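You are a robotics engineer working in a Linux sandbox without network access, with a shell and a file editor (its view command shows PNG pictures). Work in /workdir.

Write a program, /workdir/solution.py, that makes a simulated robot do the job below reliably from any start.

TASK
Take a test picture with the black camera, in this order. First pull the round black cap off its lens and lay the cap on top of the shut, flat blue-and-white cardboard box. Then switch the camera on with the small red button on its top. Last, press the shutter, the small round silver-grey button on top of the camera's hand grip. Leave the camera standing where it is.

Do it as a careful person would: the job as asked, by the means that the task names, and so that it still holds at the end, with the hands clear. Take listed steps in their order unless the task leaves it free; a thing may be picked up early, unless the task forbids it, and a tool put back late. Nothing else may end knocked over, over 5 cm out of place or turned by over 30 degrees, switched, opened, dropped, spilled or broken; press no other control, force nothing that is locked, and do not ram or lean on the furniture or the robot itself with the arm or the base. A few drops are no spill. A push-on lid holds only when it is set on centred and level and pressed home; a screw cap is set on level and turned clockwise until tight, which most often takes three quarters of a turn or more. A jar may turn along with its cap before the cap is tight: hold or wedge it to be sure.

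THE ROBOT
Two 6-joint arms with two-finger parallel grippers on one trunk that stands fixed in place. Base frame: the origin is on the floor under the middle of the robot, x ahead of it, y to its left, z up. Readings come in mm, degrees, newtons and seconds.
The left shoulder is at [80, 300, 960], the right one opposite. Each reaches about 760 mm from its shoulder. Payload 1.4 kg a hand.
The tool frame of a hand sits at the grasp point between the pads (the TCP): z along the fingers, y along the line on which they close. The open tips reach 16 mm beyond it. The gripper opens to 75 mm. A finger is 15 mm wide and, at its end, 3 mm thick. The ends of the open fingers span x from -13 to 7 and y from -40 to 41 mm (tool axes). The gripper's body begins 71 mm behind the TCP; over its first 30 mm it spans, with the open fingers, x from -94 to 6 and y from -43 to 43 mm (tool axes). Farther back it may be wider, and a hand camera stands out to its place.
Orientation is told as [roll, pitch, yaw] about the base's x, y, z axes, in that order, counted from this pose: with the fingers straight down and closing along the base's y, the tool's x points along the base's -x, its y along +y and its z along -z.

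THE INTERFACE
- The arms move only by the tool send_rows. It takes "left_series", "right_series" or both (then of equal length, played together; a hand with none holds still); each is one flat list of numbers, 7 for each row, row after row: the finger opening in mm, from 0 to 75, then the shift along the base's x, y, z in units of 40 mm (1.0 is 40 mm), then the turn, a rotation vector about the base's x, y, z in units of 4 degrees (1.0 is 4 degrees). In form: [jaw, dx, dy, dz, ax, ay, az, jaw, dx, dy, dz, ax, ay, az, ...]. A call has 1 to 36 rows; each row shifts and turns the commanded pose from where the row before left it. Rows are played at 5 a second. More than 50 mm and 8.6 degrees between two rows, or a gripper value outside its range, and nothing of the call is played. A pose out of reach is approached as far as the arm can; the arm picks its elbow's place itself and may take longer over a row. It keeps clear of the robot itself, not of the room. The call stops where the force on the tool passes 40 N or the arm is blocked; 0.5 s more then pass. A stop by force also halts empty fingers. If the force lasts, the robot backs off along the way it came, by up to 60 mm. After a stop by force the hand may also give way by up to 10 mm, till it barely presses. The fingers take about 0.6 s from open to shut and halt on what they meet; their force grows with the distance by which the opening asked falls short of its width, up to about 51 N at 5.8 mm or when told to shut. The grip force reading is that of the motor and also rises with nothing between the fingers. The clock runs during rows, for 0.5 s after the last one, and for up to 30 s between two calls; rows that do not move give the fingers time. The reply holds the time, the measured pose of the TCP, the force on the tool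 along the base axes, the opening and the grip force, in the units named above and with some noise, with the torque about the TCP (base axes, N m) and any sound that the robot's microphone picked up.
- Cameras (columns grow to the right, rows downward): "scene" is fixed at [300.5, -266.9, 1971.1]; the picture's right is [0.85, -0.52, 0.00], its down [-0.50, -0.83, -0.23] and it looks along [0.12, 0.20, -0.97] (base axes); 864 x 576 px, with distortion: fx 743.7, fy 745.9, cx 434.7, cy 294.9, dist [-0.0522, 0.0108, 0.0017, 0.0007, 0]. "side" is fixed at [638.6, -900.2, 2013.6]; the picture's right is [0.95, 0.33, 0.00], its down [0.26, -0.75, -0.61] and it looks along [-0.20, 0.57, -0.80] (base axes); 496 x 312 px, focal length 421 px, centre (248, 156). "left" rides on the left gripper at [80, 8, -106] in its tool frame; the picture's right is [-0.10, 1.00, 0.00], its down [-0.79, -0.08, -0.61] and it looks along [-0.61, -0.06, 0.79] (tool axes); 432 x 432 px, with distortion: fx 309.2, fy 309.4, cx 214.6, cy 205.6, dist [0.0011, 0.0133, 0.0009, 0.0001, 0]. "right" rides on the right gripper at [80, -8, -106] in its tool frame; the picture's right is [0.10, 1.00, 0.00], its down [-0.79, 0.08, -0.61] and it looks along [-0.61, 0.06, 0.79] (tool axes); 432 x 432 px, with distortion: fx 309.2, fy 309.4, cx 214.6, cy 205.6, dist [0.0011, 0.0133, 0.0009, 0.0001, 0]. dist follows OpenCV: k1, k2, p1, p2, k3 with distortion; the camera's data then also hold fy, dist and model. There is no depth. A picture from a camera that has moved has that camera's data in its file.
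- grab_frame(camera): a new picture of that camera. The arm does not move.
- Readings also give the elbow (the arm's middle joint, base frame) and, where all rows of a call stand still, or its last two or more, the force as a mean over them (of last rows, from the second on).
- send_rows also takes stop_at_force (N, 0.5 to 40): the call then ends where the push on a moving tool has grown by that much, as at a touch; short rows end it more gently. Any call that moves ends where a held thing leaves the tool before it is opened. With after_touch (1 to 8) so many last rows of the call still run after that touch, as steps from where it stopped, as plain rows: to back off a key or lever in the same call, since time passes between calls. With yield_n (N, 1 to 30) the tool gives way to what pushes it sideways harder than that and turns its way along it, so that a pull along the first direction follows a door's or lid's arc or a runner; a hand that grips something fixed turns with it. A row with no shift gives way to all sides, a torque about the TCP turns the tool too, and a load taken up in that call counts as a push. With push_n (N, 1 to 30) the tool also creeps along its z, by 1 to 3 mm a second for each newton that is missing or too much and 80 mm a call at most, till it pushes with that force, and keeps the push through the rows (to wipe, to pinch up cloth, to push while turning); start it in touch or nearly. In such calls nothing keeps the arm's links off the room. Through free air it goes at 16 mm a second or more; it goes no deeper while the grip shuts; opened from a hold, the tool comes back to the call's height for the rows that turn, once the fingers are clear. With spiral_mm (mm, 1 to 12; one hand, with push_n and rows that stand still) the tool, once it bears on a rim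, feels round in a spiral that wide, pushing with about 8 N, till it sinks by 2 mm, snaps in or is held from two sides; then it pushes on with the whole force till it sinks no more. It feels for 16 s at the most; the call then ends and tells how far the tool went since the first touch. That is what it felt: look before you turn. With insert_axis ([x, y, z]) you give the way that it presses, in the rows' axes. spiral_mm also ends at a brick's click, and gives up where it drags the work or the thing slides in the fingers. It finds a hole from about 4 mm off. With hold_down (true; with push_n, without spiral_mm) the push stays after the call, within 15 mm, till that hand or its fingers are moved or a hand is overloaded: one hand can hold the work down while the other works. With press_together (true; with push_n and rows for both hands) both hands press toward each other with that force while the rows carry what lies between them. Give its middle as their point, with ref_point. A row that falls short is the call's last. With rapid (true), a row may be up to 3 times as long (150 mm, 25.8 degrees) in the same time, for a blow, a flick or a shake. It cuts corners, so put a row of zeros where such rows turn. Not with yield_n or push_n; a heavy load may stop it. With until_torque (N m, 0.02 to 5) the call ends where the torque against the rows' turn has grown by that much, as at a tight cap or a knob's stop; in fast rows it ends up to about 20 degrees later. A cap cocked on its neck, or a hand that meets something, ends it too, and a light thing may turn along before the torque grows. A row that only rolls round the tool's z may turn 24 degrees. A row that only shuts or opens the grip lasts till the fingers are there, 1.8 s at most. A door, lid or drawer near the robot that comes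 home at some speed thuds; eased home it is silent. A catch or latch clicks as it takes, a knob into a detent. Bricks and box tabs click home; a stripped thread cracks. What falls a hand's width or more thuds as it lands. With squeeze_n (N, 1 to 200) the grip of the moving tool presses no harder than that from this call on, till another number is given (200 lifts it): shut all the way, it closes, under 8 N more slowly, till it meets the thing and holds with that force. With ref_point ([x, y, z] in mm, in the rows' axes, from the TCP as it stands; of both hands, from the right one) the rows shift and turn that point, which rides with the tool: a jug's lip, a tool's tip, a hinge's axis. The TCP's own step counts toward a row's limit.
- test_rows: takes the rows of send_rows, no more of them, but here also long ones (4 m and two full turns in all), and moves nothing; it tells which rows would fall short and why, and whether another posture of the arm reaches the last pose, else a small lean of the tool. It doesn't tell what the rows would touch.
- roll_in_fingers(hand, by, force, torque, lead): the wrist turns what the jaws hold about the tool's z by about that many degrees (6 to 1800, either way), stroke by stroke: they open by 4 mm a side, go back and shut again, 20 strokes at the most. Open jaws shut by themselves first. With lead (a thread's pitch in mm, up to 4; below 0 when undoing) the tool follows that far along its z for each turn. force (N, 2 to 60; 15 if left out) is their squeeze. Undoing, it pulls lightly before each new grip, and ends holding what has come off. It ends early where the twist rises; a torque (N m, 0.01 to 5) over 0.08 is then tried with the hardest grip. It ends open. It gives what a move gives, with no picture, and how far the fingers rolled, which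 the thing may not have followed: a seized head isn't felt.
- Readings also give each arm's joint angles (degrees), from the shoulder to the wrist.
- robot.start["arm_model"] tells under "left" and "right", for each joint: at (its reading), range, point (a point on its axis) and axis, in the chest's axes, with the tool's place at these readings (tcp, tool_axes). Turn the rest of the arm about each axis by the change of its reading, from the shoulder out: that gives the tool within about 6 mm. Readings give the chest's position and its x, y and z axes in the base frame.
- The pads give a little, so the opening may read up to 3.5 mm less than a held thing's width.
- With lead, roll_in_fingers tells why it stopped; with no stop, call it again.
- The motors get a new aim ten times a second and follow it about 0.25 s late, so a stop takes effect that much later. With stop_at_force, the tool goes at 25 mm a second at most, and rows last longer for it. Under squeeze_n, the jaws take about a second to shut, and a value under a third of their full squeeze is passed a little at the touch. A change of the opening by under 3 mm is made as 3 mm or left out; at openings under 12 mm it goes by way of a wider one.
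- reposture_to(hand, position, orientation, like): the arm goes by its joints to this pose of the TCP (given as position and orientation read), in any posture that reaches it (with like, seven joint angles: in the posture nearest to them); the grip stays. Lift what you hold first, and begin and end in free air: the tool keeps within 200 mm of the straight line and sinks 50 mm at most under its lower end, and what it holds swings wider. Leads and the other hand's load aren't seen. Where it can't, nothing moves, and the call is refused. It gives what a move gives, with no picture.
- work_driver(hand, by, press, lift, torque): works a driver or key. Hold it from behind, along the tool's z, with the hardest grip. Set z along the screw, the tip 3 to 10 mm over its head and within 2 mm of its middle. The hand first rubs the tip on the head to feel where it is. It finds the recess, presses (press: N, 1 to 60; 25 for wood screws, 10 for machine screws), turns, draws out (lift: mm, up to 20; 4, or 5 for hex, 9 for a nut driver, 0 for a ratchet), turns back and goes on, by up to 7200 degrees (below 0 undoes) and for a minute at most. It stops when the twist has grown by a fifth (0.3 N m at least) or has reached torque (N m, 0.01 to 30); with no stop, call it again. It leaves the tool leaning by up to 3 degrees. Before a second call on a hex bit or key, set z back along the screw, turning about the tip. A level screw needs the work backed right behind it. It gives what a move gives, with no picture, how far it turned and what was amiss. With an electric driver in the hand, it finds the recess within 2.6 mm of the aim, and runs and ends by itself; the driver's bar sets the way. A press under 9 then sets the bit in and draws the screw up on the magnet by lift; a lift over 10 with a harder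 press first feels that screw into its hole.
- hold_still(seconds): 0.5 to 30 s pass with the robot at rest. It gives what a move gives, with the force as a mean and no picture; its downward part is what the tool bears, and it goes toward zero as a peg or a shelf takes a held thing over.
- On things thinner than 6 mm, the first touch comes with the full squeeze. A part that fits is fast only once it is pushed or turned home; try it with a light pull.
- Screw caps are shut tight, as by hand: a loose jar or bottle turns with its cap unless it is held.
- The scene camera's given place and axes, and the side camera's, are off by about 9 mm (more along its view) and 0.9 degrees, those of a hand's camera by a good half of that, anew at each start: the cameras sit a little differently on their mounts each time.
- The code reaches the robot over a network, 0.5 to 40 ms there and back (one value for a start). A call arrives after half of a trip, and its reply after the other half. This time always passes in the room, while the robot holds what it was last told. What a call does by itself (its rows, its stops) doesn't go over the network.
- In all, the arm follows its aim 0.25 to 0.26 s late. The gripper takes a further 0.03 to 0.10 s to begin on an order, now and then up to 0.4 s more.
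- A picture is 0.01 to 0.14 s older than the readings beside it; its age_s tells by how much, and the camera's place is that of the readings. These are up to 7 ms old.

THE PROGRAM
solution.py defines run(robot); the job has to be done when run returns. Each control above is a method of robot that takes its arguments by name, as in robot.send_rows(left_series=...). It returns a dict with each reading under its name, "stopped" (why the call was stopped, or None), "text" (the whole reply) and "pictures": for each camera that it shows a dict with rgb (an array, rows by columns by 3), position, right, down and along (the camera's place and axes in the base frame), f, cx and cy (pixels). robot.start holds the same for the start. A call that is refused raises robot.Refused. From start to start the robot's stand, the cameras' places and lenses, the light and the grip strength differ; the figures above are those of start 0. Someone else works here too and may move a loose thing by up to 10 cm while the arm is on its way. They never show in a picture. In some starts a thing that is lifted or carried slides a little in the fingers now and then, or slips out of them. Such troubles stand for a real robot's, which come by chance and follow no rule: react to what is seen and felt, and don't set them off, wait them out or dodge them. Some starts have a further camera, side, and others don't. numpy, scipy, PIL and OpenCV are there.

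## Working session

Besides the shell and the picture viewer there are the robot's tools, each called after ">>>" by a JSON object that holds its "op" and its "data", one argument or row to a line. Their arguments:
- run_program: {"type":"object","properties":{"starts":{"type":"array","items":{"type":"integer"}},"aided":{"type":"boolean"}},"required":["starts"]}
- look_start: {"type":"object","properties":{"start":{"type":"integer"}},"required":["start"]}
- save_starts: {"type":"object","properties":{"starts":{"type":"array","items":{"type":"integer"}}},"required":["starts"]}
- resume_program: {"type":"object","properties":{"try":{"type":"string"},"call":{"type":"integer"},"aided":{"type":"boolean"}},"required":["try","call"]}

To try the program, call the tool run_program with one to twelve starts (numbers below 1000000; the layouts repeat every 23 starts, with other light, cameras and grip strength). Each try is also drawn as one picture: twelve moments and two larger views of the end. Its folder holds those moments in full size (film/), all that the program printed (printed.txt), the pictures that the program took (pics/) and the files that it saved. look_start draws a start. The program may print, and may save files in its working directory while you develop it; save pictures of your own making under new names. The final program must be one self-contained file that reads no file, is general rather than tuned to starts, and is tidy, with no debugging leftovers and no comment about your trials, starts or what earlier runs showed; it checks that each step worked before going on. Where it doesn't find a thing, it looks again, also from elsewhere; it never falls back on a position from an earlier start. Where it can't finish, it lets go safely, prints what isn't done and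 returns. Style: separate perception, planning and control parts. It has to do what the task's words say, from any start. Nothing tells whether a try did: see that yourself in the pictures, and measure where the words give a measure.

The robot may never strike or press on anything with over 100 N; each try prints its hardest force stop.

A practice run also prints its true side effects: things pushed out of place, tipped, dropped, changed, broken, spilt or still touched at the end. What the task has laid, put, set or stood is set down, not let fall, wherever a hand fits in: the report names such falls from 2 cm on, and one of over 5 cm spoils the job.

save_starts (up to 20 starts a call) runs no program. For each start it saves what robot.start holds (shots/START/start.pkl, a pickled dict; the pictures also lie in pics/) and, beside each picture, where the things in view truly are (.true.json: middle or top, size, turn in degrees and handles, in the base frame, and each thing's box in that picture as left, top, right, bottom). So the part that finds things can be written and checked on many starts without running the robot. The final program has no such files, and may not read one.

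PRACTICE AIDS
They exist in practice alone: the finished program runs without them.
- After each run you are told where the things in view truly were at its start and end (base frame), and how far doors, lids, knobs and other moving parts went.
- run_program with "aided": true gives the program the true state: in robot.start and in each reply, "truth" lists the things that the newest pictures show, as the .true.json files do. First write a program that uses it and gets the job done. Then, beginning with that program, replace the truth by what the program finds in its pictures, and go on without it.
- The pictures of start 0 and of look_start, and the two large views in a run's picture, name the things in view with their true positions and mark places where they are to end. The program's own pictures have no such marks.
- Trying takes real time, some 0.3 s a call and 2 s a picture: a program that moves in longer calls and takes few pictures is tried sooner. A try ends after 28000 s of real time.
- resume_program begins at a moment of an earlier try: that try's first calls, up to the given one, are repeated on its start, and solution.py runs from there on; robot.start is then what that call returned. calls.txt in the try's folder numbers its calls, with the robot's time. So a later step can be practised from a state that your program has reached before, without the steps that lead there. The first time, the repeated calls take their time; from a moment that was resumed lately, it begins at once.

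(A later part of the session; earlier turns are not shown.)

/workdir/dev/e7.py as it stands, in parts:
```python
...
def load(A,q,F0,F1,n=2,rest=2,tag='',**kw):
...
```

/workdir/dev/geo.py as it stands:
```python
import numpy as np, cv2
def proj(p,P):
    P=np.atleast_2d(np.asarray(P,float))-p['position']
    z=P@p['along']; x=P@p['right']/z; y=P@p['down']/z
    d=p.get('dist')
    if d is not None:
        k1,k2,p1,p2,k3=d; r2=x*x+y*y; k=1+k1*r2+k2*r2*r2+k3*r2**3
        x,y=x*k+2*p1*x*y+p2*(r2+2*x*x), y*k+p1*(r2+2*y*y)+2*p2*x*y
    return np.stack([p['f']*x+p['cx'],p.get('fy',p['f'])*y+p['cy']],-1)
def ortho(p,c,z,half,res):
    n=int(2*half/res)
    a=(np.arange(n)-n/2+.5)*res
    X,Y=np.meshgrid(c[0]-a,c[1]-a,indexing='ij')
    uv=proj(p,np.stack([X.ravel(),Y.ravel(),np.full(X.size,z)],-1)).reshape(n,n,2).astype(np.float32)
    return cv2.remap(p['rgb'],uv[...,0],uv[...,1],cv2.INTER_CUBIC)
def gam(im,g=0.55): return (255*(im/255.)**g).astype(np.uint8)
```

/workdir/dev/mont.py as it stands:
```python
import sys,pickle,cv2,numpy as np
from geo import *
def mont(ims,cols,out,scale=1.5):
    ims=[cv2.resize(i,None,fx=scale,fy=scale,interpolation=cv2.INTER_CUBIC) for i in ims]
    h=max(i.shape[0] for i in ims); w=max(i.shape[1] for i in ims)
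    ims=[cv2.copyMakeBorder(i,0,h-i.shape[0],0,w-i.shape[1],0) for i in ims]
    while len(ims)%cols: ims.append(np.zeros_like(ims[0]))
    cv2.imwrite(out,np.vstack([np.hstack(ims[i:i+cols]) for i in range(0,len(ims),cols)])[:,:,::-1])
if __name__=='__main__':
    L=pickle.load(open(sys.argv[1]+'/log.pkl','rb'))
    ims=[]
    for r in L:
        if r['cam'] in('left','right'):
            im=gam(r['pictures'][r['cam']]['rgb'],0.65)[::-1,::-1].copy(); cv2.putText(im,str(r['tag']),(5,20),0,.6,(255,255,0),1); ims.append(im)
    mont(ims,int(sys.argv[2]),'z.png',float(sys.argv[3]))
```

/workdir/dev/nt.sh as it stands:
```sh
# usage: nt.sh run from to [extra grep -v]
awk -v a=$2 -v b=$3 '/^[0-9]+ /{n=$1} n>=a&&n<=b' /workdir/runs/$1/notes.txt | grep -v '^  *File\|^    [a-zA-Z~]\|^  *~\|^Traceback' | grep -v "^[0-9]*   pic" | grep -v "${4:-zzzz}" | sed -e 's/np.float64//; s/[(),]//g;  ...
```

>>> {"op": "run_program", "data": {
  "starts": [5,7,2,1,8],
  "aided": true
}}

```text
start 5: the program ran to its end; ended at 106 s after 87 calls; force stops 0; side effects: camera/cap is still touched; picture: runs/021_start5/film.png
truly, at the start (base frame, mm): lens focus ring middle [457.0, -12.0, 937.0], turned to 0.0 degrees (shut 0.0, open 90.0); camera box middle [544.0, -414.0, 918.0], turned -104.0 degrees; camera power button middle [497.0, 42.0, 973.0], slid to -0.0 (shut 0.0, open 2.0); shutter button middle [474.0, 42.0, 973.0], slid to -0.0 (shut 0.0, open 2.0); rinse button middle [377.0, -296.0, 754.0], slid to -0.0 (shut 0.0, open 2.0); start button middle [377.0, -339.0, 756.0], slid to -0.0 (shut 0.0, open 2.0); washer power button middle [377.0, -376.0, 768.0], slid to -0.0 (shut 0.0, open 2.0); soak button middle [377.0, -259.0, 754.0], slid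 to -0.0 (shut 0.0, open 2.0); hot button middle [377.0, -222.0, 754.0], slid to -0.0 (shut 0.0, open 2.0); program dial middle [369.0, -461.0, 771.0], turned to 0.0 degrees (shut 0.0, open 324.0); latte mug middle [471.0, -207.0, 964.0], turned 166.0 degrees; camera box lid middle [544.0, -414.0, 939.0], turned to -0.0 degrees (shut 0.0, open 150.0); tea mug middle [541.0, -152.0, 954.0], turned 167.0 degrees; soap drawer middle [442.0, -46.0, 791.0], slid to 0.0 (shut 0.0, open 190.0); lens cap middle [435.0, -12.0, 937.0], turned -90.0 degrees; mode dial middle [512.0, -54.0, 978.0], turned to 0.0 degrees (shut 0.0, open 200.0)
truly, at the end (base frame, mm): lens focus ring middle [457.0, -12.0, 937.0], turned to 0.0 degrees (shut 0.0, open 90.0); camera box middle [544.0, -414.0, 918.0], turned -104.0 degrees; camera power button middle [497.0, 42.0, 973.0], slid to -0.0 (shut 0.0, open 2.0); shutter button middle [474.0, 42.0, 973.0], slid to -0.0 (shut 0.0, open 2.0); latte mug middle [471.0, -207.0, 964.0], turned 166.0 degrees; tea mug middle [541.0, -152.0, 954.0], turned 167.0 degrees; mode dial middle [512.0, -54.0, 978.0], turned to 0.0 degrees (shut 0.0, open 200.0); camera battery middle [525.0, 39.0, 962.0], turned -90.0 degrees; camera box lid middle [544.0, -414.0, 939.0], turned to -0.0 degrees (shut 0.0, open 150.0); camera middle [501.0, -10.0, 948.0], turned -90.0 degrees; soak button middle [377.0, -259.0, 754.0], slid to -0.0 (shut 0.0, open 2.0); rinse button middle [377.0, -296.0, 754.0], slid to -0.0 (shut 0.0, open 2.0); soap drawer middle [442.0, -46.0, 791.0], slid to -0.0 (shut 0.0, open 190.0); left heat dial middle [712.0, -246.0, 1192.0], turned to 0.0 degrees (shut 0.0, open 300.0); program dial middle [369.0, -461.0, 771.0], turned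 to 0.0 degrees (shut 0.0, open 324.0); fryer timer dial middle [706.0, -354.0, 1192.0], turned to 0.0 degrees (shut 0.0, open 300.0)
truly, parts that move: lens focus ring turns from 0 (shut) to 90 (open) degrees: 0 at the start, 0 to 0.1 on the way, 0 at the end; camera power button slides from 0 (shut) to 2 (open) mm: -0 at the start, -0 to -0 on the way, -0 at the end; shutter button slides from 0 (shut) to 2 (open) mm: -0 at the start, -0 to -0 on the way, -0 at the end; rinse button slides from 0 (shut) to 2 (open) mm: -0 at the start, -0 to -0 on the way, -0 at the end; start button slides from 0 (shut) to 2 (open) mm: -0 at the start, -0 to -0 on the way, -0 at the end; washer power button slides from 0 (shut) to 2 (open) mm: -0 at the start, -0 to -0 on the way, -0 at the end; soak button slides from 0 (shut) to 2 (open) mm: -0 at the start, -0 to -0 on the way, -0 at the end; hot button slides from 0 (shut) to 2 (open) mm: -0 at the start, -0 to -0 on the way, -0 at the end
FAULT ['lay_cap', 1, 0.2]
Trying again: the right arm was stopped: injected slip.
Trying again: the cap is out of reach.
Trying again: the cap is out of reach.
Trying again: the cap is out of reach.
Giving up: the cap is out of reach. Not done: laying the cap on the box; switching the camera on; pressing the shutter.

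start 7: the program ran to its end; ended at 121 s after 91 calls; force stops 0; side effects: camera/cap on the floor; camera was pushed out of place; picture: runs/021_start7/film.png
truly, at the start (base frame, mm): lens focus ring middle [457.0, -62.0, 937.0], turned to 0.0 degrees (shut 0.0, open 90.0); camera box middle [544.0, -464.0, 918.0], turned -104.0 degrees; camera power button middle [497.0, -8.0, 973.0], slid to -0.0 (shut 0.0, open 2.0); shutter button middle [474.0, -8.0, 973.0], slid to -0.0 (shut 0.0, open 2.0); soak button middle [377.0, -309.0, 754.0], slid to -0.0 (shut 0.0, open 2.0); hot button middle [377.0, -272.0, 754.0], slid to -0.0 (shut 0.0, open 2.0); rinse button middle [377.0, -346.0, 754.0], slid to -0.0 (shut 0.0, open 2.0); start button middle [377.0, -389.0, 756.0], slid to -0.0 (shut 0.0, open 2.0); washer power button middle [377.0, -426.0, 768.0], slid to -0.0 (shut 0.0, open 2.0); latte mug middle [471.0, -257.0, 964.0], turned 166.0 degrees; program dial middle [369.0, -511.0, 771.0], turned to 0.0 degrees (shut 0.0, open 324.0); soap drawer middle [442.0, -96.0, 791.0], slid to 0.0 (shut 0.0, open 190.0); tea mug middle [541.0, -202.0, 954.0], turned 167.0 degrees; lens cap middle [435.0, -62.0, 937.0], turned -90.0 degrees; camera box lid middle [544.0, -464.0, 939.0], turned to -0.0 degrees (shut 0.0, open 150.0); mode dial middle [512.0, -104.0, 978.0], turned to 0.0 degrees (shut 0.0, open 200.0)
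truly, at the end (base frame, mm): lens focus ring middle [510.0, -52.0, 937.0], turned to 0.0 degrees (shut 0.0, open 90.0); camera box middle [544.0, -464.0, 918.0], turned -104.0 degrees; camera power button middle [562.0, -10.0, 973.0], slid to -0.0 (shut 0.0, open 2.0); shutter button middle [540.0, -4.0, 973.0], slid to -0.0 (shut 0.0, open 2.0); latte mug middle [471.0, -257.0, 964.0], turned 166.0 degrees; tea mug middle [541.0, -202.0, 954.0], turned 167.0 degrees; mode dial middle [552.0, -106.0, 978.0], turned to 0.0 degrees (shut 0.0, open 200.0); camera box lid middle [544.0, -464.0, 939.0], turned to -0.0 degrees (shut 0.0, open 150.0); camera middle [552.0, -61.0, 948.0], turned -105.0 degrees; soap drawer middle [442.0, -96.0, 791.0], slid to 0.0 (shut 0.0, open 190.0); camera battery middle [588.0, -20.0, 962.0], turned -105.0 degrees; program dial middle [369.0, -511.0, 771.0], turned to 0.0 degrees (shut 0.0, open 324.0); left heat dial middle [712.0, -296.0, 1192.0], turned to 0.0 degrees (shut 0.0, open 300.0); left fryer drawer middle [728.0, -341.0, 992.0], slid to 0.0 (shut 0.0, open 200.0); fryer timer dial middle [706.0, -404.0, 1192.0], turned to 0.0 degrees (shut 0.0, open 300.0)
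truly, parts that move: lens focus ring turns from 0 (shut) to 90 (open) degrees: 0 at the start, 0 to 2.1 on the way, 0 at the end; camera power button slides from 0 (shut) to 2 (open) mm: -0 at the start, -0 to -0 on the way, -0 at the end; shutter button slides from 0 (shut) to 2 (open) mm: -0 at the start, -0 to -0 on the way, -0 at the end; soak button slides from 0 (shut) to 2 (open) mm: -0 at the start, -0 to -0 on the way, -0 at the end; hot button slides from 0 (shut) to 2 (open) mm: -0 at the start, -0 to -0 on the way, -0 at the end; rinse button slides from 0 (shut) to 2 (open) mm: -0 at the start, -0 to -0 on the way, -0 at the end; start button slides from 0 (shut) to 2 (open) mm: -0 at the start, -0 to -0 on the way, -0 at the end; washer power button slides from 0 (shut) to 2 (open) mm: -0 at the start, -0 to -0 on the way, -0 at the end
FAULT ['lay_cap', 1, 0.6]
Trying again: the right arm was stopped: injected slip.
Trying again: the cap is out of reach.
Trying again: the cap is out of reach.
Trying again: the cap is not where it seemed to lie.
Giving up: the cap is not where it seemed to lie. Not done: laying the cap on the box; switching the camera on; pressing the shutter.

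start 2: the program ran to its end; ended at 146 s after 111 calls; force stops 0; side effects: camera/cap on the floor; camera/cap was dropped, not set down; picture: runs/021_start2/film.png
truly, at the start (base frame, mm): lens focus ring middle [457.0, -12.0, 937.0], turned to 0.0 degrees (shut 0.0, open 90.0); camera box middle [544.0, -414.0, 918.0], turned -104.0 degrees; camera power button middle [497.0, 42.0, 973.0], slid to -0.0 (shut 0.0, open 2.0); shutter button middle [474.0, 42.0, 973.0], slid to -0.0 (shut 0.0, open 2.0); rinse button middle [377.0, -296.0, 754.0], slid to -0.0 (shut 0.0, open 2.0); start button middle [377.0, -339.0, 756.0], slid to -0.0 (shut 0.0, open 2.0); soak button middle [377.0, -259.0, 754.0], slid to -0.0 (shut 0.0, open 2.0); hot button middle [377.0, -222.0, 754.0], slid to -0.0 (shut 0.0, open 2.0); program dial middle [369.0, -461.0, 771.0], turned to 0.0 degrees (shut 0.0, open 324.0); latte mug middle [471.0, -207.0, 964.0], turned 166.0 degrees; camera box lid middle [544.0, -414.0, 939.0], turned to -0.0 degrees (shut 0.0, open 150.0); tea mug middle [541.0, -152.0, 954.0], turned 167.0 degrees; soap drawer middle [442.0, -46.0, 791.0], slid to 0.0 (shut 0.0, open 190.0); lens cap middle [435.0, -12.0, 937.0], turned -90.0 degrees; mode dial middle [512.0, -54.0, 978.0], turned to 0.0 degrees (shut 0.0, open 200.0); camera battery middle [524.0, 39.0, 962.0], turned -90.0 degrees
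truly, at the end (base frame, mm): lens focus ring middle [457.0, -12.0, 937.0], turned to 0.0 degrees (shut 0.0, open 90.0); camera box middle [544.0, -414.0, 918.0], turned -104.0 degrees; camera power button middle [497.0, 42.0, 973.0], slid to -0.0 (shut 0.0, open 2.0); shutter button middle [474.0, 42.0, 973.0], slid to -0.0 (shut 0.0, open 2.0); latte mug middle [471.0, -207.0, 964.0], turned 166.0 degrees; tea mug middle [541.0, -152.0, 954.0], turned 167.0 degrees; mode dial middle [512.0, -54.0, 978.0], turned to 0.0 degrees (shut 0.0, open 200.0); camera battery middle [524.0, 39.0, 962.0], turned -90.0 degrees; camera box lid middle [544.0, -414.0, 939.0], turned to -0.0 degrees (shut 0.0, open 150.0); camera middle [501.0, -10.0, 948.0], turned -90.0 degrees; soap drawer middle [442.0, -46.0, 791.0], slid to 0.0 (shut 0.0, open 190.0); program dial middle [369.0, -461.0, 771.0], turned to 0.0 degrees (shut 0.0, open 324.0); left heat dial middle [712.0, -246.0, 1192.0], turned to 0.0 degrees (shut 0.0, open 300.0); fryer timer dial middle [706.0, -354.0, 1192.0], turned to 0.0 degrees (shut 0.0, open 300.0); tumbler middle [670.0, 60.0, 946.0], turned -90.0 degrees; left fryer drawer middle [728.0, -291.0, 992.0], slid to 0.0 (shut 0.0, open 200.0)
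truly, parts that move: lens focus ring turns from 0 (shut) to 90 (open) degrees: 0 at the start, 0 to 0 on the way, 0 at the end; camera power button slides from 0 (shut) to 2 (open) mm: -0 at the start, -0 to -0 on the way, -0 at the end; shutter button slides from 0 (shut) to 2 (open) mm: -0 at the start, -0 to -0 on the way, -0 at the end; rinse button slides from 0 (shut) to 2 (open) mm: -0 at the start, -0 to -0 on the way, -0 at the end; start button slides from 0 (shut) to 2 (open) mm: -0 at the start, -0 to -0 on the way, -0 at the end; soak button slides from 0 (shut) to 2 (open) mm: -0 at the start, -0 to -0 on the way, -0 at the end; hot button slides from 0 (shut) to 2 (open) mm: -0 at the start, -0 to -0 on the way, -0 at the end; program dial turns from 0 (shut) to 324 (open) degrees: 0 at the start, 0 to 0 on the way, 0 at the end
FAULT ['lay_cap', 2, 0.1]
Trying again: the right arm was stopped: injected slip.
Trying again: the cap is not where it seemed to lie.
Trying again: the cap is not where it seemed to lie.
Trying again: the cap is not where it seemed to lie.
Giving up: the cap is out of reach. Not done: laying the cap on the box; switching the camera on; pressing the shutter.

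start 1: the program ran to its end; ended at 112 s after 90 calls; force stops 0; side effects: none; picture: runs/021_start1/film.png
truly, at the start (base frame, mm): lens focus ring middle [457.0, -62.0, 937.0], turned to 0.0 degrees (shut 0.0, open 90.0); camera box middle [544.0, -464.0, 918.0], turned -104.0 degrees; shutter button middle [474.0, -8.0, 973.0], slid to -0.0 (shut 0.0, open 2.0); soak button middle [377.0, -309.0, 754.0], slid to -0.0 (shut 0.0, open 2.0); hot button middle [377.0, -272.0, 754.0], slid to -0.0 (shut 0.0, open 2.0); rinse button middle [377.0, -346.0, 754.0], slid to -0.0 (shut 0.0, open 2.0); start button middle [377.0, -389.0, 756.0], slid to -0.0 (shut 0.0, open 2.0); washer power button middle [377.0, -426.0, 768.0], slid to -0.0 (shut 0.0, open 2.0); latte mug middle [471.0, -257.0, 964.0], turned 166.0 degrees; program dial middle [369.0, -511.0, 771.0], turned to 0.0 degrees (shut 0.0, open 324.0); soap drawer middle [442.0, -96.0, 791.0], slid to 0.0 (shut 0.0, open 190.0); tea mug middle [541.0, -202.0, 954.0], turned 167.0 degrees; lens cap middle [435.0, -62.0, 937.0], turned -90.0 degrees; camera box lid middle [544.0, -464.0, 939.0], turned to -0.0 degrees (shut 0.0, open 150.0); mode dial middle [512.0, -104.0, 978.0], turned to 0.0 degrees (shut 0.0, open 200.0); camera middle [501.0, -60.0, 948.0], turned -90.0 degrees
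truly, at the end (base frame, mm): lens focus ring middle [457.0, -62.0, 937.0], turned to 0.0 degrees (shut 0.0, open 90.0); camera box middle [544.0, -464.0, 918.0], turned -104.0 degrees; camera power button middle [497.0, -8.0, 973.0], slid to -0.0 (shut 0.0, open 2.0); shutter button middle [474.0, -8.0, 973.0], slid to -0.0 (shut 0.0, open 2.0); latte mug middle [471.0, -257.0, 964.0], turned 166.0 degrees; mode dial middle [512.0, -104.0, 978.0], turned to 0.0 degrees (shut 0.0, open 200.0); tea mug middle [541.0, -202.0, 954.0], turned 167.0 degrees; camera middle [501.0, -60.0, 948.0], turned -90.0 degrees; camera battery middle [525.0, -11.0, 962.0], turned -90.0 degrees; camera box lid middle [544.0, -464.0, 939.0], turned to -0.0 degrees (shut 0.0, open 150.0); soap drawer middle [442.0, -96.0, 791.0], slid to 0.0 (shut 0.0, open 190.0); left heat dial middle [712.0, -296.0, 1192.0], turned to 0.0 degrees (shut 0.0, open 300.0); program dial middle [369.0, -511.0, 771.0], turned to 0.0 degrees (shut 0.0, open 324.0); fryer timer dial middle [706.0, -404.0, 1192.0], turned to 0.0 degrees (shut 0.0, open 300.0); left fryer drawer middle [728.0, -341.0, 992.0], slid to 0.0 (shut 0.0, open 200.0); tumbler middle [670.0, 10.0, 946.0], turned -90.0 degrees
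truly, parts that move: lens focus ring turns from 0 (shut) to 90 (open) degrees: 0 at the start, 0 to 0 on the way, 0 at the end; shutter button slides from 0 (shut) to 2 (open) mm: -0 at the start, -0 to -0 on the way, -0 at the end; soak button slides from 0 (shut) to 2 (open) mm: -0 at the start, -0 to -0 on the way, -0 at the end; hot button slides from 0 (shut) to 2 (open) mm: -0 at the start, -0 to -0 on the way, -0 at the end; rinse button slides from 0 (shut) to 2 (open) mm: -0 at the start, -0 to -0 on the way, -0 at the end; start button slides from 0 (shut) to 2 (open) mm: -0 at the start, -0 to -0 on the way, -0 at the end; washer power button slides from 0 (shut) to 2 (open) mm: -0 at the start, -0 to -0 on the way, -0 at the end; program dial turns from 0 (shut) to 324 (open) degrees: 0 at the start, 0 to 0 on the way, 0 at the end
FAULT ['lay_cap', 2, 0.3]
Trying again: the right arm was stopped: injected slip.
Trying again: the cap is out of reach.
Trying again: the cap is out of reach.
Trying again: the cap is out of reach.
Giving up: the cap is not where it seemed to lie. Not done: laying the cap on the box; switching the camera on; pressing the shutter.

start 8: the program ran to its end; ended at 234 s after 164 calls; force stops 0; side effects: none; picture: runs/021_start8/film.png
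truly, at the start (base frame, mm): lens focus ring middle [457.0, -12.0, 937.0], turned to 0.0 degrees (shut 0.0, open 90.0); camera box middle [544.0, -414.0, 918.0], turned -104.0 degrees; camera power button middle [497.0, 42.0, 973.0], slid to -0.0 (shut 0.0, open 2.0); shutter button middle [474.0, 42.0, 973.0], slid to -0.0 (shut 0.0, open 2.0); rinse button middle [377.0, -296.0, 754.0], slid to -0.0 (shut 0.0, open 2.0); start button middle [377.0, -339.0, 756.0], slid to -0.0 (shut 0.0, open 2.0); soak button middle [377.0, -259.0, 754.0], slid to -0.0 (shut 0.0, open 2.0); hot button middle [377.0, -222.0, 754.0], slid to -0.0 (shut 0.0, open 2.0); program dial middle [369.0, -461.0, 771.0], turned to 0.0 degrees (shut 0.0, open 324.0); latte mug middle [471.0, -207.0, 964.0], turned 166.0 degrees; camera box lid middle [544.0, -414.0, 939.0], turned to -0.0 degrees (shut 0.0, open 150.0); tea mug middle [541.0, -152.0, 954.0], turned 167.0 degrees; soap drawer middle [442.0, -46.0, 791.0], slid to 0.0 (shut 0.0, open 190.0); lens cap middle [435.0, -12.0, 937.0], turned -90.0 degrees; mode dial middle [512.0, -54.0, 978.0], turned to 0.0 degrees (shut 0.0, open 200.0); camera battery middle [524.0, 39.0, 962.0], turned -90.0 degrees
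truly, at the end (base frame, mm): lens focus ring middle [457.0, -12.0, 937.0], turned to 0.0 degrees (shut 0.0, open 90.0); camera box middle [544.0, -414.0, 918.0], turned -104.0 degrees; camera power button middle [497.0, 42.0, 973.0], slid to -0.0 (shut 0.0, open 2.0); shutter button middle [474.0, 42.0, 973.0], slid to -0.0 (shut 0.0, open 2.0); latte mug middle [471.0, -207.0, 964.0], turned 166.0 degrees; lens cap middle [505.0, -414.0, 944.0], turned -168.0 degrees; tea mug middle [541.0, -152.0, 954.0], turned 167.0 degrees; mode dial middle [512.0, -54.0, 978.0], turned to 0.0 degrees (shut 0.0, open 200.0); camera box lid middle [544.0, -414.0, 939.0], turned to -0.0 degrees (shut 0.0, open 150.0); camera battery middle [524.0, 39.0, 962.0], turned -90.0 degrees; camera middle [501.0, -10.0, 948.0], turned -90.0 degrees; start button middle [377.0, -339.0, 756.0], slid to -0.0 (shut 0.0, open 2.0); soap drawer middle [442.0, -46.0, 791.0], slid to 0.0 (shut 0.0, open 190.0); program dial middle [369.0, -461.0, 771.0], turned to 0.0 degrees (shut 0.0, open 324.0); left heat dial middle [712.0, -246.0, 1192.0], turned to 0.0 degrees (shut 0.0, open 300.0); fryer timer dial middle [706.0, -354.0, 1192.0], turned to 0.0 degrees (shut 0.0, open 300.0)
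truly, parts that move: lens focus ring turns from 0 (shut) to 90 (open) degrees: 0 at the start, 0 to 0.1 on the way, 0 at the end; camera power button slides from 0 (shut) to 2 (open) mm: -0 at the start, -0 to 2 on the way, -0 at the end; shutter button slides from 0 (shut) to 2 (open) mm: -0 at the start, -0 to 2 on the way, -0 at the end; rinse button slides from 0 (shut) to 2 (open) mm: -0 at the start, -0 to -0 on the way, -0 at the end; start button slides from 0 (shut) to 2 (open) mm: -0 at the start, -0 to -0 on the way, -0 at the end; soak button slides from 0 (shut) to 2 (open) mm: -0 at the start, -0 to -0 on the way, -0 at the end; hot button slides from 0 (shut) to 2 (open) mm: -0 at the start, -0 to -0 on the way, -0 at the end; program dial turns from 0 (shut) to 324 (open) degrees: 0 at the start, 0 to 0 on the way, 0 at the end
FAULT ['lay_cap/swing', 1, 0.3]
Trying again: the right arm was stopped: injected slip.
Trying again: the button did not click.
Done: the cap lies on the box, and the power button and the shutter have each clicked.
```

```bash
cd /workdir/dev; for s in 5 7 2 1 8; do echo == $s; awk '/injected/{f=1} f' ../runs/021_start$s/notes.txt | grep -v 'fit_marks\|stand_back\|  tip' | sed -e 's/np.float64//; s/[(),]//g; s/ t [0-9.]* at//; s/ F \[.*q \[[^]]*\]//; s/  */ /g; s/\[ /[/g; s/ \]/]/g; s/\.0\b//g' | sed -e "s/'camera' [^']*//; s/'camera box' [^']*//"| cut -c1-200 | head -26; done; grep -m2 dark_places ../runs/021_start7/notes.txt | cut -c1-400
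```

```text
== 5
51 r lay_cap [399.2 -22.7 965.9] injected slip thud
56 pic scene pick_up_cap ['box' [544 -414 918] -104 0 
 dark_places [[492 -206] [566 -142] [590 198] [274 -124] [214 436] [582 -356] [736 284] [456 -308] [478 -18]]
57 pic side pick_up_cap ['box' [544 -414 918] -104 0 
 dark_places [[416 -460] [538 -140] [766 -434] [422 748] [730 662] [670 -484] [370 -130] [624 198] [428 -52] [564 346]]
58 l pick_up_cap [338.9 63.8 1090.4] 
59 pic left pick_up_cap ['box' [544 -414 918] -104 0 
60 pic scene pick_up_cap ['box' [544 -414 918] -104 0 
61 pic side pick_up_cap ['box' [544 -414 918] -104 0 
62 l pick_up_cap [329.1 247.6 1087.5] 
 dark_places [[514 26] [566 334]]
64 pic scene pick_up_cap ['box' [544 -414 918] -104 0 
 dark_places [[492 -206] [566 -144] [590 198] [274 -124] [582 -356] [736 284] [456 -308] [478 -18]]
65 pic side pick_up_cap ['box' [544 -414 918] -104 0 
 dark_places [[416 -460] [538 -140] [766 -434] [730 662] [670 -484] [624 198] [370 -130] [426 724] [426 -48] [564 346]]
66 l pick_up_cap [341. 62. 1092.7] 
67 pic left pick_up_cap ['box' [544 -414 918] -104 0 
68 pic scene pick_up_cap ['box' [544 -414 918] -104 0 
69 pic side pick_up_cap ['box' [544 -414 918] -104 0 
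70 l pick_up_cap [329.5 249.1 1087.6] 
 dark_places [[568 322] [494 32] [650 -144]]
72 pic scene pick_up_cap ['box' [544 -414 918] -104 0 
 dark_places [[492 -206] [566 -144] [590 198] [274 -124] [582 -356] [736 284] [456 -308] [478 -18]]
73 pic side pick_up_cap ['box' [544 -414 918] -104 0 
 dark_places [[416 -460] [538 -140] [768 -434] [730 662] [670 -484] [624 198] [426 -52] [370 -132] [426 730]]
74 l pick_up_cap [342.2 61.2 1089.9] 
== 7
55 r lay_cap [378.5 -51.3 1038.7] injected slip thud
60 pic scene pick_up_cap ['box' [544 -464 918] -104 0 
 dark_places [[488 -238] [564 -174] [214 512] [428 -466] [560 -390] [570 166] [468 -58] [250 442]]
62 pic scene pick_up_cap ['box' [544 -464 918] -104 0 
 dark_places [[488 -240] [564 -174] [214 514] [428 -466] [560 -390] [570 166] [468 -58]]
63 pic side pick_up_cap ['box' [544 -464 918] -104 0 
 dark_places [[490 -130] [688 -164] [440 -386] [568 -356] [764 656] [216 248] [586 180] [478 -30] [724 158] [830 670] [258 666]]
65 pic scene pick_up_cap ['box' [544 -464 918] -104 0 
 dark_places [[488 -238] [564 -174] [214 514] [560 -390] [428 -466] [570 166] [468 -58]]
66 pic side pick_up_cap ['box' [544 -464 918] -104 0 
 dark_places [[490 -130] [688 -162] [440 -384] [568 -356] [832 670] [478 -30] [764 656] [722 158] [586 178]]
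67 l pick_up_cap [339.4 63.5 1090.7] 
68 pic left pick_up_cap ['box' [544 -464 918] -104 0 
69 pic scene pick_up_cap ['box' [544 -464 918] -104 0 
70 pic side pick_up_cap ['box' [544 -464 918] -104 0 
71 l pick_up_cap [327.7 247.3 1091.] 
 dark_places [[474 -2]]
72 r pick_up_cap/set_jaw [330.7 -248.9 1094.] 
73 r pick_up_cap [398.3 -7.6 1091.4] 
74 r pick_up_cap [389. -2.7 1066.7] 
75 pic right pick_up_cap ['box' [544 -464 918] -104 0 
 spot_cap [486.4 -47.9 899.5]
76 r pick_up_cap [439.7 -55.2 978.2] 
77 pic right pick_up_cap ['box' [544 -464 918] -104 0 
 spot_cap [517.1 -45.5 893.5]
78 r pick_up_cap [499.8 -35.3 952.4] 
== 2
60 r lay_cap [396.6 -45.8 1088.9] injected slip thud thud
63 pic scene pick_up_cap ['box' [544 -414 918] -104 0 
 dark_places [[468 -220] [542 -160] [222 -72] [552 -362] [222 -348] [404 -444] [556 194] [560 446] [432 -774] [534 -232]]
64 pic side pick_up_cap ['box' [544 -414 918] -104 0 
 dark_places [[676 -428] [704 58] [474 -658] [424 -512] [206 -436] [438 -104] [364 -388]]
65 l pick_up_cap [338.1 65.1 1090.9] 
66 pic left pick_up_cap ['box' [544 -414 918] -104 0 
67 pic scene pick_up_cap ['box' [544 -414 918] -104 0 
68 pic side pick_up_cap ['box' [544 -414 918] -104 0 
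69 l pick_up_cap [327.4 245.2 1088.6] 
 dark_places [[508 14] [494 -52] [658 -162]]
70 r pick_up_cap/set_jaw [334.6 -249. 1097.3] 
71 r pick_up_cap [425.6 -14.7 1076.3] 
72 r pick_up_cap [430.7 -8.9 1078.2] 
73 pic right pick_up_cap ['box' [544 -414 918] -104 0 
 spot_cap None
76 pic scene pick_up_cap ['box' [544 -414 918] -104 0 
 dark_places [[468 -220] [542 -160] [222 -72] [540 -358] [404 -446] [224 -342] [556 194] [560 446] [534 -232] [432 -774]]
77 pic side pick_up_cap ['box' [544 -414 918] -104 0 
 dark_places [[674 -428] [704 58] [474 -658] [544 -324] [436 -106] [206 -436] [424 -514] [364 -386]]
78 l pick_up_cap [342.6 65.6 1090.2] 
79 pic left pick_up_cap ['box' [544 -414 918] -104 0 
80 pic scene pick_up_cap ['box' [544 -414 918] -104 0 
81 pic side pick_up_cap ['box' [544 -414 918] -104 0 
82 l pick_up_cap [326.9 246.7 1091.5] 
 dark_places [[506 14] [492 -52] [584 328]]
== 1
53 r lay_cap [421.2 -155. 1089.8] injected slip thud thud
56 pic scene pick_up_cap ['box' [544 -464 918] -104 0 
 dark_places [[494 -240] [570 -174] [228 498] [206 -120] [566 -388] [442 -414] [472 -60] [572 162] [260 426]]
58 pic scene pick_up_cap ['box' [544 -464 918] -104 0 
 dark_places [[494 -240] [570 -174] [230 496] [206 -120] [566 -388] [442 -412] [472 -60] [572 162]]
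59 pic side pick_up_cap ['box' [544 -464 918] -104 0 
 dark_places [[480 -26] [554 -456] [458 -444] [208 -564] [850 -560]]
60 l pick_up_cap [339.7 63. 1091.3] 
61 pic left pick_up_cap ['box' [544 -464 918] -104 0 
62 pic scene pick_up_cap ['box' [544 -464 918] -104 0 
63 pic side pick_up_cap ['box' [544 -464 918] -104 0 
64 l pick_up_cap [326.8 248.3 1089.9] 
 dark_places [[484 -10] [660 -206]]
66 pic scene pick_up_cap ['box' [544 -464 918] -104 0 
 dark_places [[494 -240] [570 -174] [232 492] [206 -120] [566 -388] [442 -414] [254 422] [472 -60] [572 162] [672 -470]]
67 pic side pick_up_cap ['box' [544 -464 918] -104 0 
 dark_places [[480 -26] [556 -456] [458 -446] [852 -560] [208 -564] [432 -264]]
68 l pick_up_cap [341.8 64.9 1089.7] 
69 pic left pick_up_cap ['box' [544 -464 918] -104 0 
70 pic scene pick_up_cap ['box' [544 -464 918] -104 0 
71 pic side pick_up_cap ['box' [544 -464 918] -104 0 
72 l pick_up_cap [328.5 244.4 1090.] 
 dark_places [[668 -210] [484 -10]]
 dark_places [[494 -240] [570 -174] [206 364] [206 266] [566 -388] [206 -120] [442 -414] [572 162] [472 -60] [854 460]]
74 pic scene pick_up_cap ['box' [544 -464 918] -104 0 
 dark_places [[494 -240] [570 -174] [236 484] [566 -388] [206 -120] [442 -412] [258 418] [472 -60] [572 162]]
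== 8
54 r lay_cap/swing [499.1 -403.8 1048.4] injected slip 
59 pic scene pick_up_cap ['box' [544 -414 918] -104 0 'cap' [535 -426 944] -154 0 
 dark_places [[550 -452] [510 -230] [576 -370] [586 -170] [692 288] [434 -444] [706 -532] [226 386] [206 -356] [712 -248] [674 -472] [330 346] [478 -52]]
60 pic side pick_up_cap ['box' [544 -414 918] -104 0 'cap' [535 -426 944] -154 0 
 dark_places [[550 -398] [498 -124] [214 -342] [668 -442] [714 236] [274 618] [290 510] [612 -176] [574 -318] [544 -212] [438 -418] [814 -338]]
61 r pick_up_cap/set_jaw [330.3 -249.3 1093.5] 
62 r pick_up_cap [465.4 -396.1 1090.6] 
63 r pick_up_cap [468.2 -399.7 1060.] 
64 pic right pick_up_cap ['box' [544 -414 918] -104 0 'cap' [535 -426 944] -154 0]
 spot_cap [534.9 -433.8 959.5]
65 r pick_up_cap [496.3 -432.2 1049.1] 
66 pic right pick_up_cap ['box' [544 -414 918] -104 0 'cap' [535 -426 944] -154 0]
 spot_cap [541.4 -433.6 950.5]
67 r pick_up_cap [530. -435.7 991.4] 
68 pic right pick_up_cap ['box' [544 -414 918] -104 0 'cap' [535 -426 944] -154 0]
 spot_cap [535.7 -429.9 954.5]
69 r pick_up_cap [534.4 -429.9 983.8] 
70 r pick_up_cap/lower_to_rest/nudge [534.7 -430.2 978.5] 
71 r pick_up_cap/lower_to_rest/nudge [534.2 -429.9 972.7] 
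72 r pick_up_cap/lower_to_rest/nudge [534.6 -430.2 970.1] 
73 r pick_up_cap/lower_to_rest/nudge [535.2 -430.2 964.4] 
74 r pick_up_cap/lower_to_rest/nudge [535.5 -430.1 963.9] 
75 r pick_up_cap/lower_to_rest/nudge [535.4 -430.6 963.4] 
76 r pick_up_cap/lower_to_rest/nudge [535.4 -430.7 964.2] 
77 r pick_up_cap/set_jaw [537.1 -432.2 964.] 
78 r pick_up_cap/shift [534.6 -431.6 982.2] 
      dark_places [[488.0, -240.0], [212.0, 516.0], [564.0, -174.0], [428.0, -464.0], [252.0, 394.0], [560.0, -390.0], [460.0, -62.0], [268.0, -208.0], [570.0, 166.0], [666.0, -472.0], [444.0, -386.0], [708.0, 242.0], [644.0, -562.0], [548.0, -274.0], [608.0, -228.0], [854.0, 468.0], [430.0, -184.0], [824.0, -250.0], [254.0, -266.0], [772.0, -186.0], [570.0, 316.0], [762.0, -340.0], [606.0, -330.0
      dark_places [[490.0, -130.0], [688.0, -164.0], [440.0, -380.0], [568.0, -356.0], [468.0, -30.0], [254.0, 612.0], [764.0, 656.0], [272.0, 708.0], [586.0, 180.0], [830.0, 670.0], [224.0, 780.0], [722.0, 160.0], [834.0, -384.0], [810.0, -290.0], [660.0, -456.0], [600.0, -220.0], [286.0, -82.0], [222.0, 232.0], [854.0, 122.0], [542.0, -262.0], [268.0, 78.0], [248.0, -28.0], [206.0, -340.0], [714
```

```bash
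cd /workdir/dev; python3 - <<'E'
import pickle,cv2,numpy as np
from mont import gam
ims=[]
for s,n in((5,56),(1,56),(7,60),(2,63)):
    L={r['n']:r for r in pickle.load(open(f'../runs/021_start{s}/log.pkl','rb'))}
    im=gam(L[n]['pictures']['scene']['rgb'],.65)[100:560,180:760].copy(); cv2.putText(im,str(s),(5,20),0,.7,(255,255,0),2); ims.append(im)
cv2.imwrite('z.png',np.vstack([np.hstack(ims[:2]),np.hstack(ims[2:])])[:,:,::-1])
E
sh nt.sh 021_start8 88 135 'fm' | grep -v 'withdraw\|dark' | cut -c1-130 | head -40
```

```text
88 r lay_cap/set_cap_down/lower_to_rest/nudge [505.4 -416.5 974.5] F [1.6 -0.6 2.1] gap 57.2 q [-15. 24. 79. 47. 90. -0.] 
89 r lay_cap/set_cap_down/lower_to_rest/nudge [505. -415.8 969.9] F [-2.4 0.4 -0.7] gap 57.2 q [-15. 24. 80. 47. 90. -0.] 
90 r lay_cap/set_cap_down/lower_to_rest/nudge [505.1 -416.2 965.7] F [-2.9 0.4 -0.4] gap 57.2 q [-15. 25. 80. 47. 90. -0.] 
91 r lay_cap/set_cap_down/lower_to_rest/nudge [506.2 -416.1 964.5] F [0. 0.4 1.7] gap 57.2 q [-15. 25. 79. 47. 90. -0.] 
92 r lay_cap/set_cap_down/lower_to_rest/nudge [506.4 -416.6 963.9] F [-5. 1.5 -0.1] gap 57.2 q [-15. 25. 79. 47. 90. -0.] 
93 r lay_cap/set_cap_down/lower_to_rest/nudge [506.1 -417.4 964.4] F [1.5 -0.2 3.2] gap 57.2 q [-15. 25. 79. 47. 89. -0.] 
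94 r lay_cap/set_cap_down/set_jaw [506.9 -417.4 964.5] F [2.7 -0.1 2.8] gap 75.0 q [-15. 25. 79. 47. 89. -0.] 
95 r lay_cap/set_cap_down/shift [504.8 -416.5 979.9] F [-4.6 1.5 -3.1] gap 75.0 q [-15. 25. 75. 51. 89. -0.] 
 spot_box [551. -429. 940.] [0. 0. -14.]
 lies_on_lid True
 spot_camera [442.6 -30.1 937.] [0. 0. 0.]
101 l press/reach_over [452.5 76.3 1053.2] F [-4.5 3.7 -2.7] gap 0.0 q [30. 16. 76. 51. 92. 3.] 
 fm [436.6 -22. 945.4] [-2. -3.2 -0.3] 7
103 l press/reach_over [473.3 53.8 1038.4] F [-4.1 3. -1.8] gap 0.0 q [31. 19. 75. 44. 92. 2.] 
 fm [436.4 -21.5 944.8] [-2.1 -3.2 -0.2] 7
105 l press/reach_over [489.2 35.6 1030.9] F [-4.2 2.7 -2.8] gap 0.0 q [32. 24. 71. 43. 92. 3.] 
 fm [436.6 -21.5 943.6] [-2.2 -3.3 -0.3] 7
 tip [0.1 -1.9 30.2]
107 l press/glide_down/nudge [491.3 35.7 1028.6] F [-2.2 2. -0.5] gap 0.0 q [32. 24. 71. 43. 92. 3.] 
 fm [436.5 -21.3 943.3] [-2.2 -3.3 -0.3] 7
 tip [1.8 -2. 28.]
109 l press/glide_down/nudge [490.7 36.7 1020.5] F [-3.7 2.9 -1.1] gap 0.0 q [32. 25. 71. 43. 93. 3.] 
 fm [436.2 -21.4 943.2] [-2.3 -3.3 -0.2] 7
 tip [1. -0.5 20.2]
111 l press/glide_down/nudge [490.1 37.5 1011.7] F [-0.6 0.4 1.2] gap 0.0 q [32. 26. 71. 44. 93. 3.] 
 fm [435.9 -20.9 943.3] [-2.3 -3.2 -0.3] 7
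 tip [-0.6 0.4 11.4]
113 l press/glide_down/nudge [490.8 36.8 1010.9] F [0.4 -0.6 1.3] gap 0.0 q [32. 26. 71. 44. 93. 3.] 
 fm [436. -21. 942.9] [-2.3 -3.3 -0.3] 7
 tip [0.4 -0.3 10.7]
115 l press/glide_down/nudge [490.6 36.6 1006.7] F [-3.2 1.6 0.] gap 0.0 q [32. 27. 71. 44. 93. 3.] 
 fm [436. -20.9 942.7] [-2.3 -3.1 -0.2] 7
 tip [0. -0.1 6.6]
117 l press/bear_down [490.4 36.2 995.9] F [-1.7 2.4 5.] gap 0.0 q [32. 28. 71. 44. 93. 3.] click
 spot_camera [442.6 -30.1 937.] [0. 0. 0.]
123 l press/reach_over [429. 77.1 1050.9] F [-3.4 3.4 -3.3] gap 0.0 q [32. 11. 82. 49. 93. 4.] 
 fm [436.4 -22.6 946.1] [-2.3 -3.2 -0.5] 7
125 l press/reach_over [453. 53.8 1040.3] F [-0.1 0.5 0.9] gap 0.0 q [33. 15. 81. 42. 93. 3.] 
 fm [436.2 -22.3 945.5] [-2.3 -3.3 -0.4] 7
127 l press/reach_over [463.6 36.2 1029.5] F [-1.2 1.7 -1.1] gap 0.0 q [34. 19. 78. 42. 93. 4.] 
```

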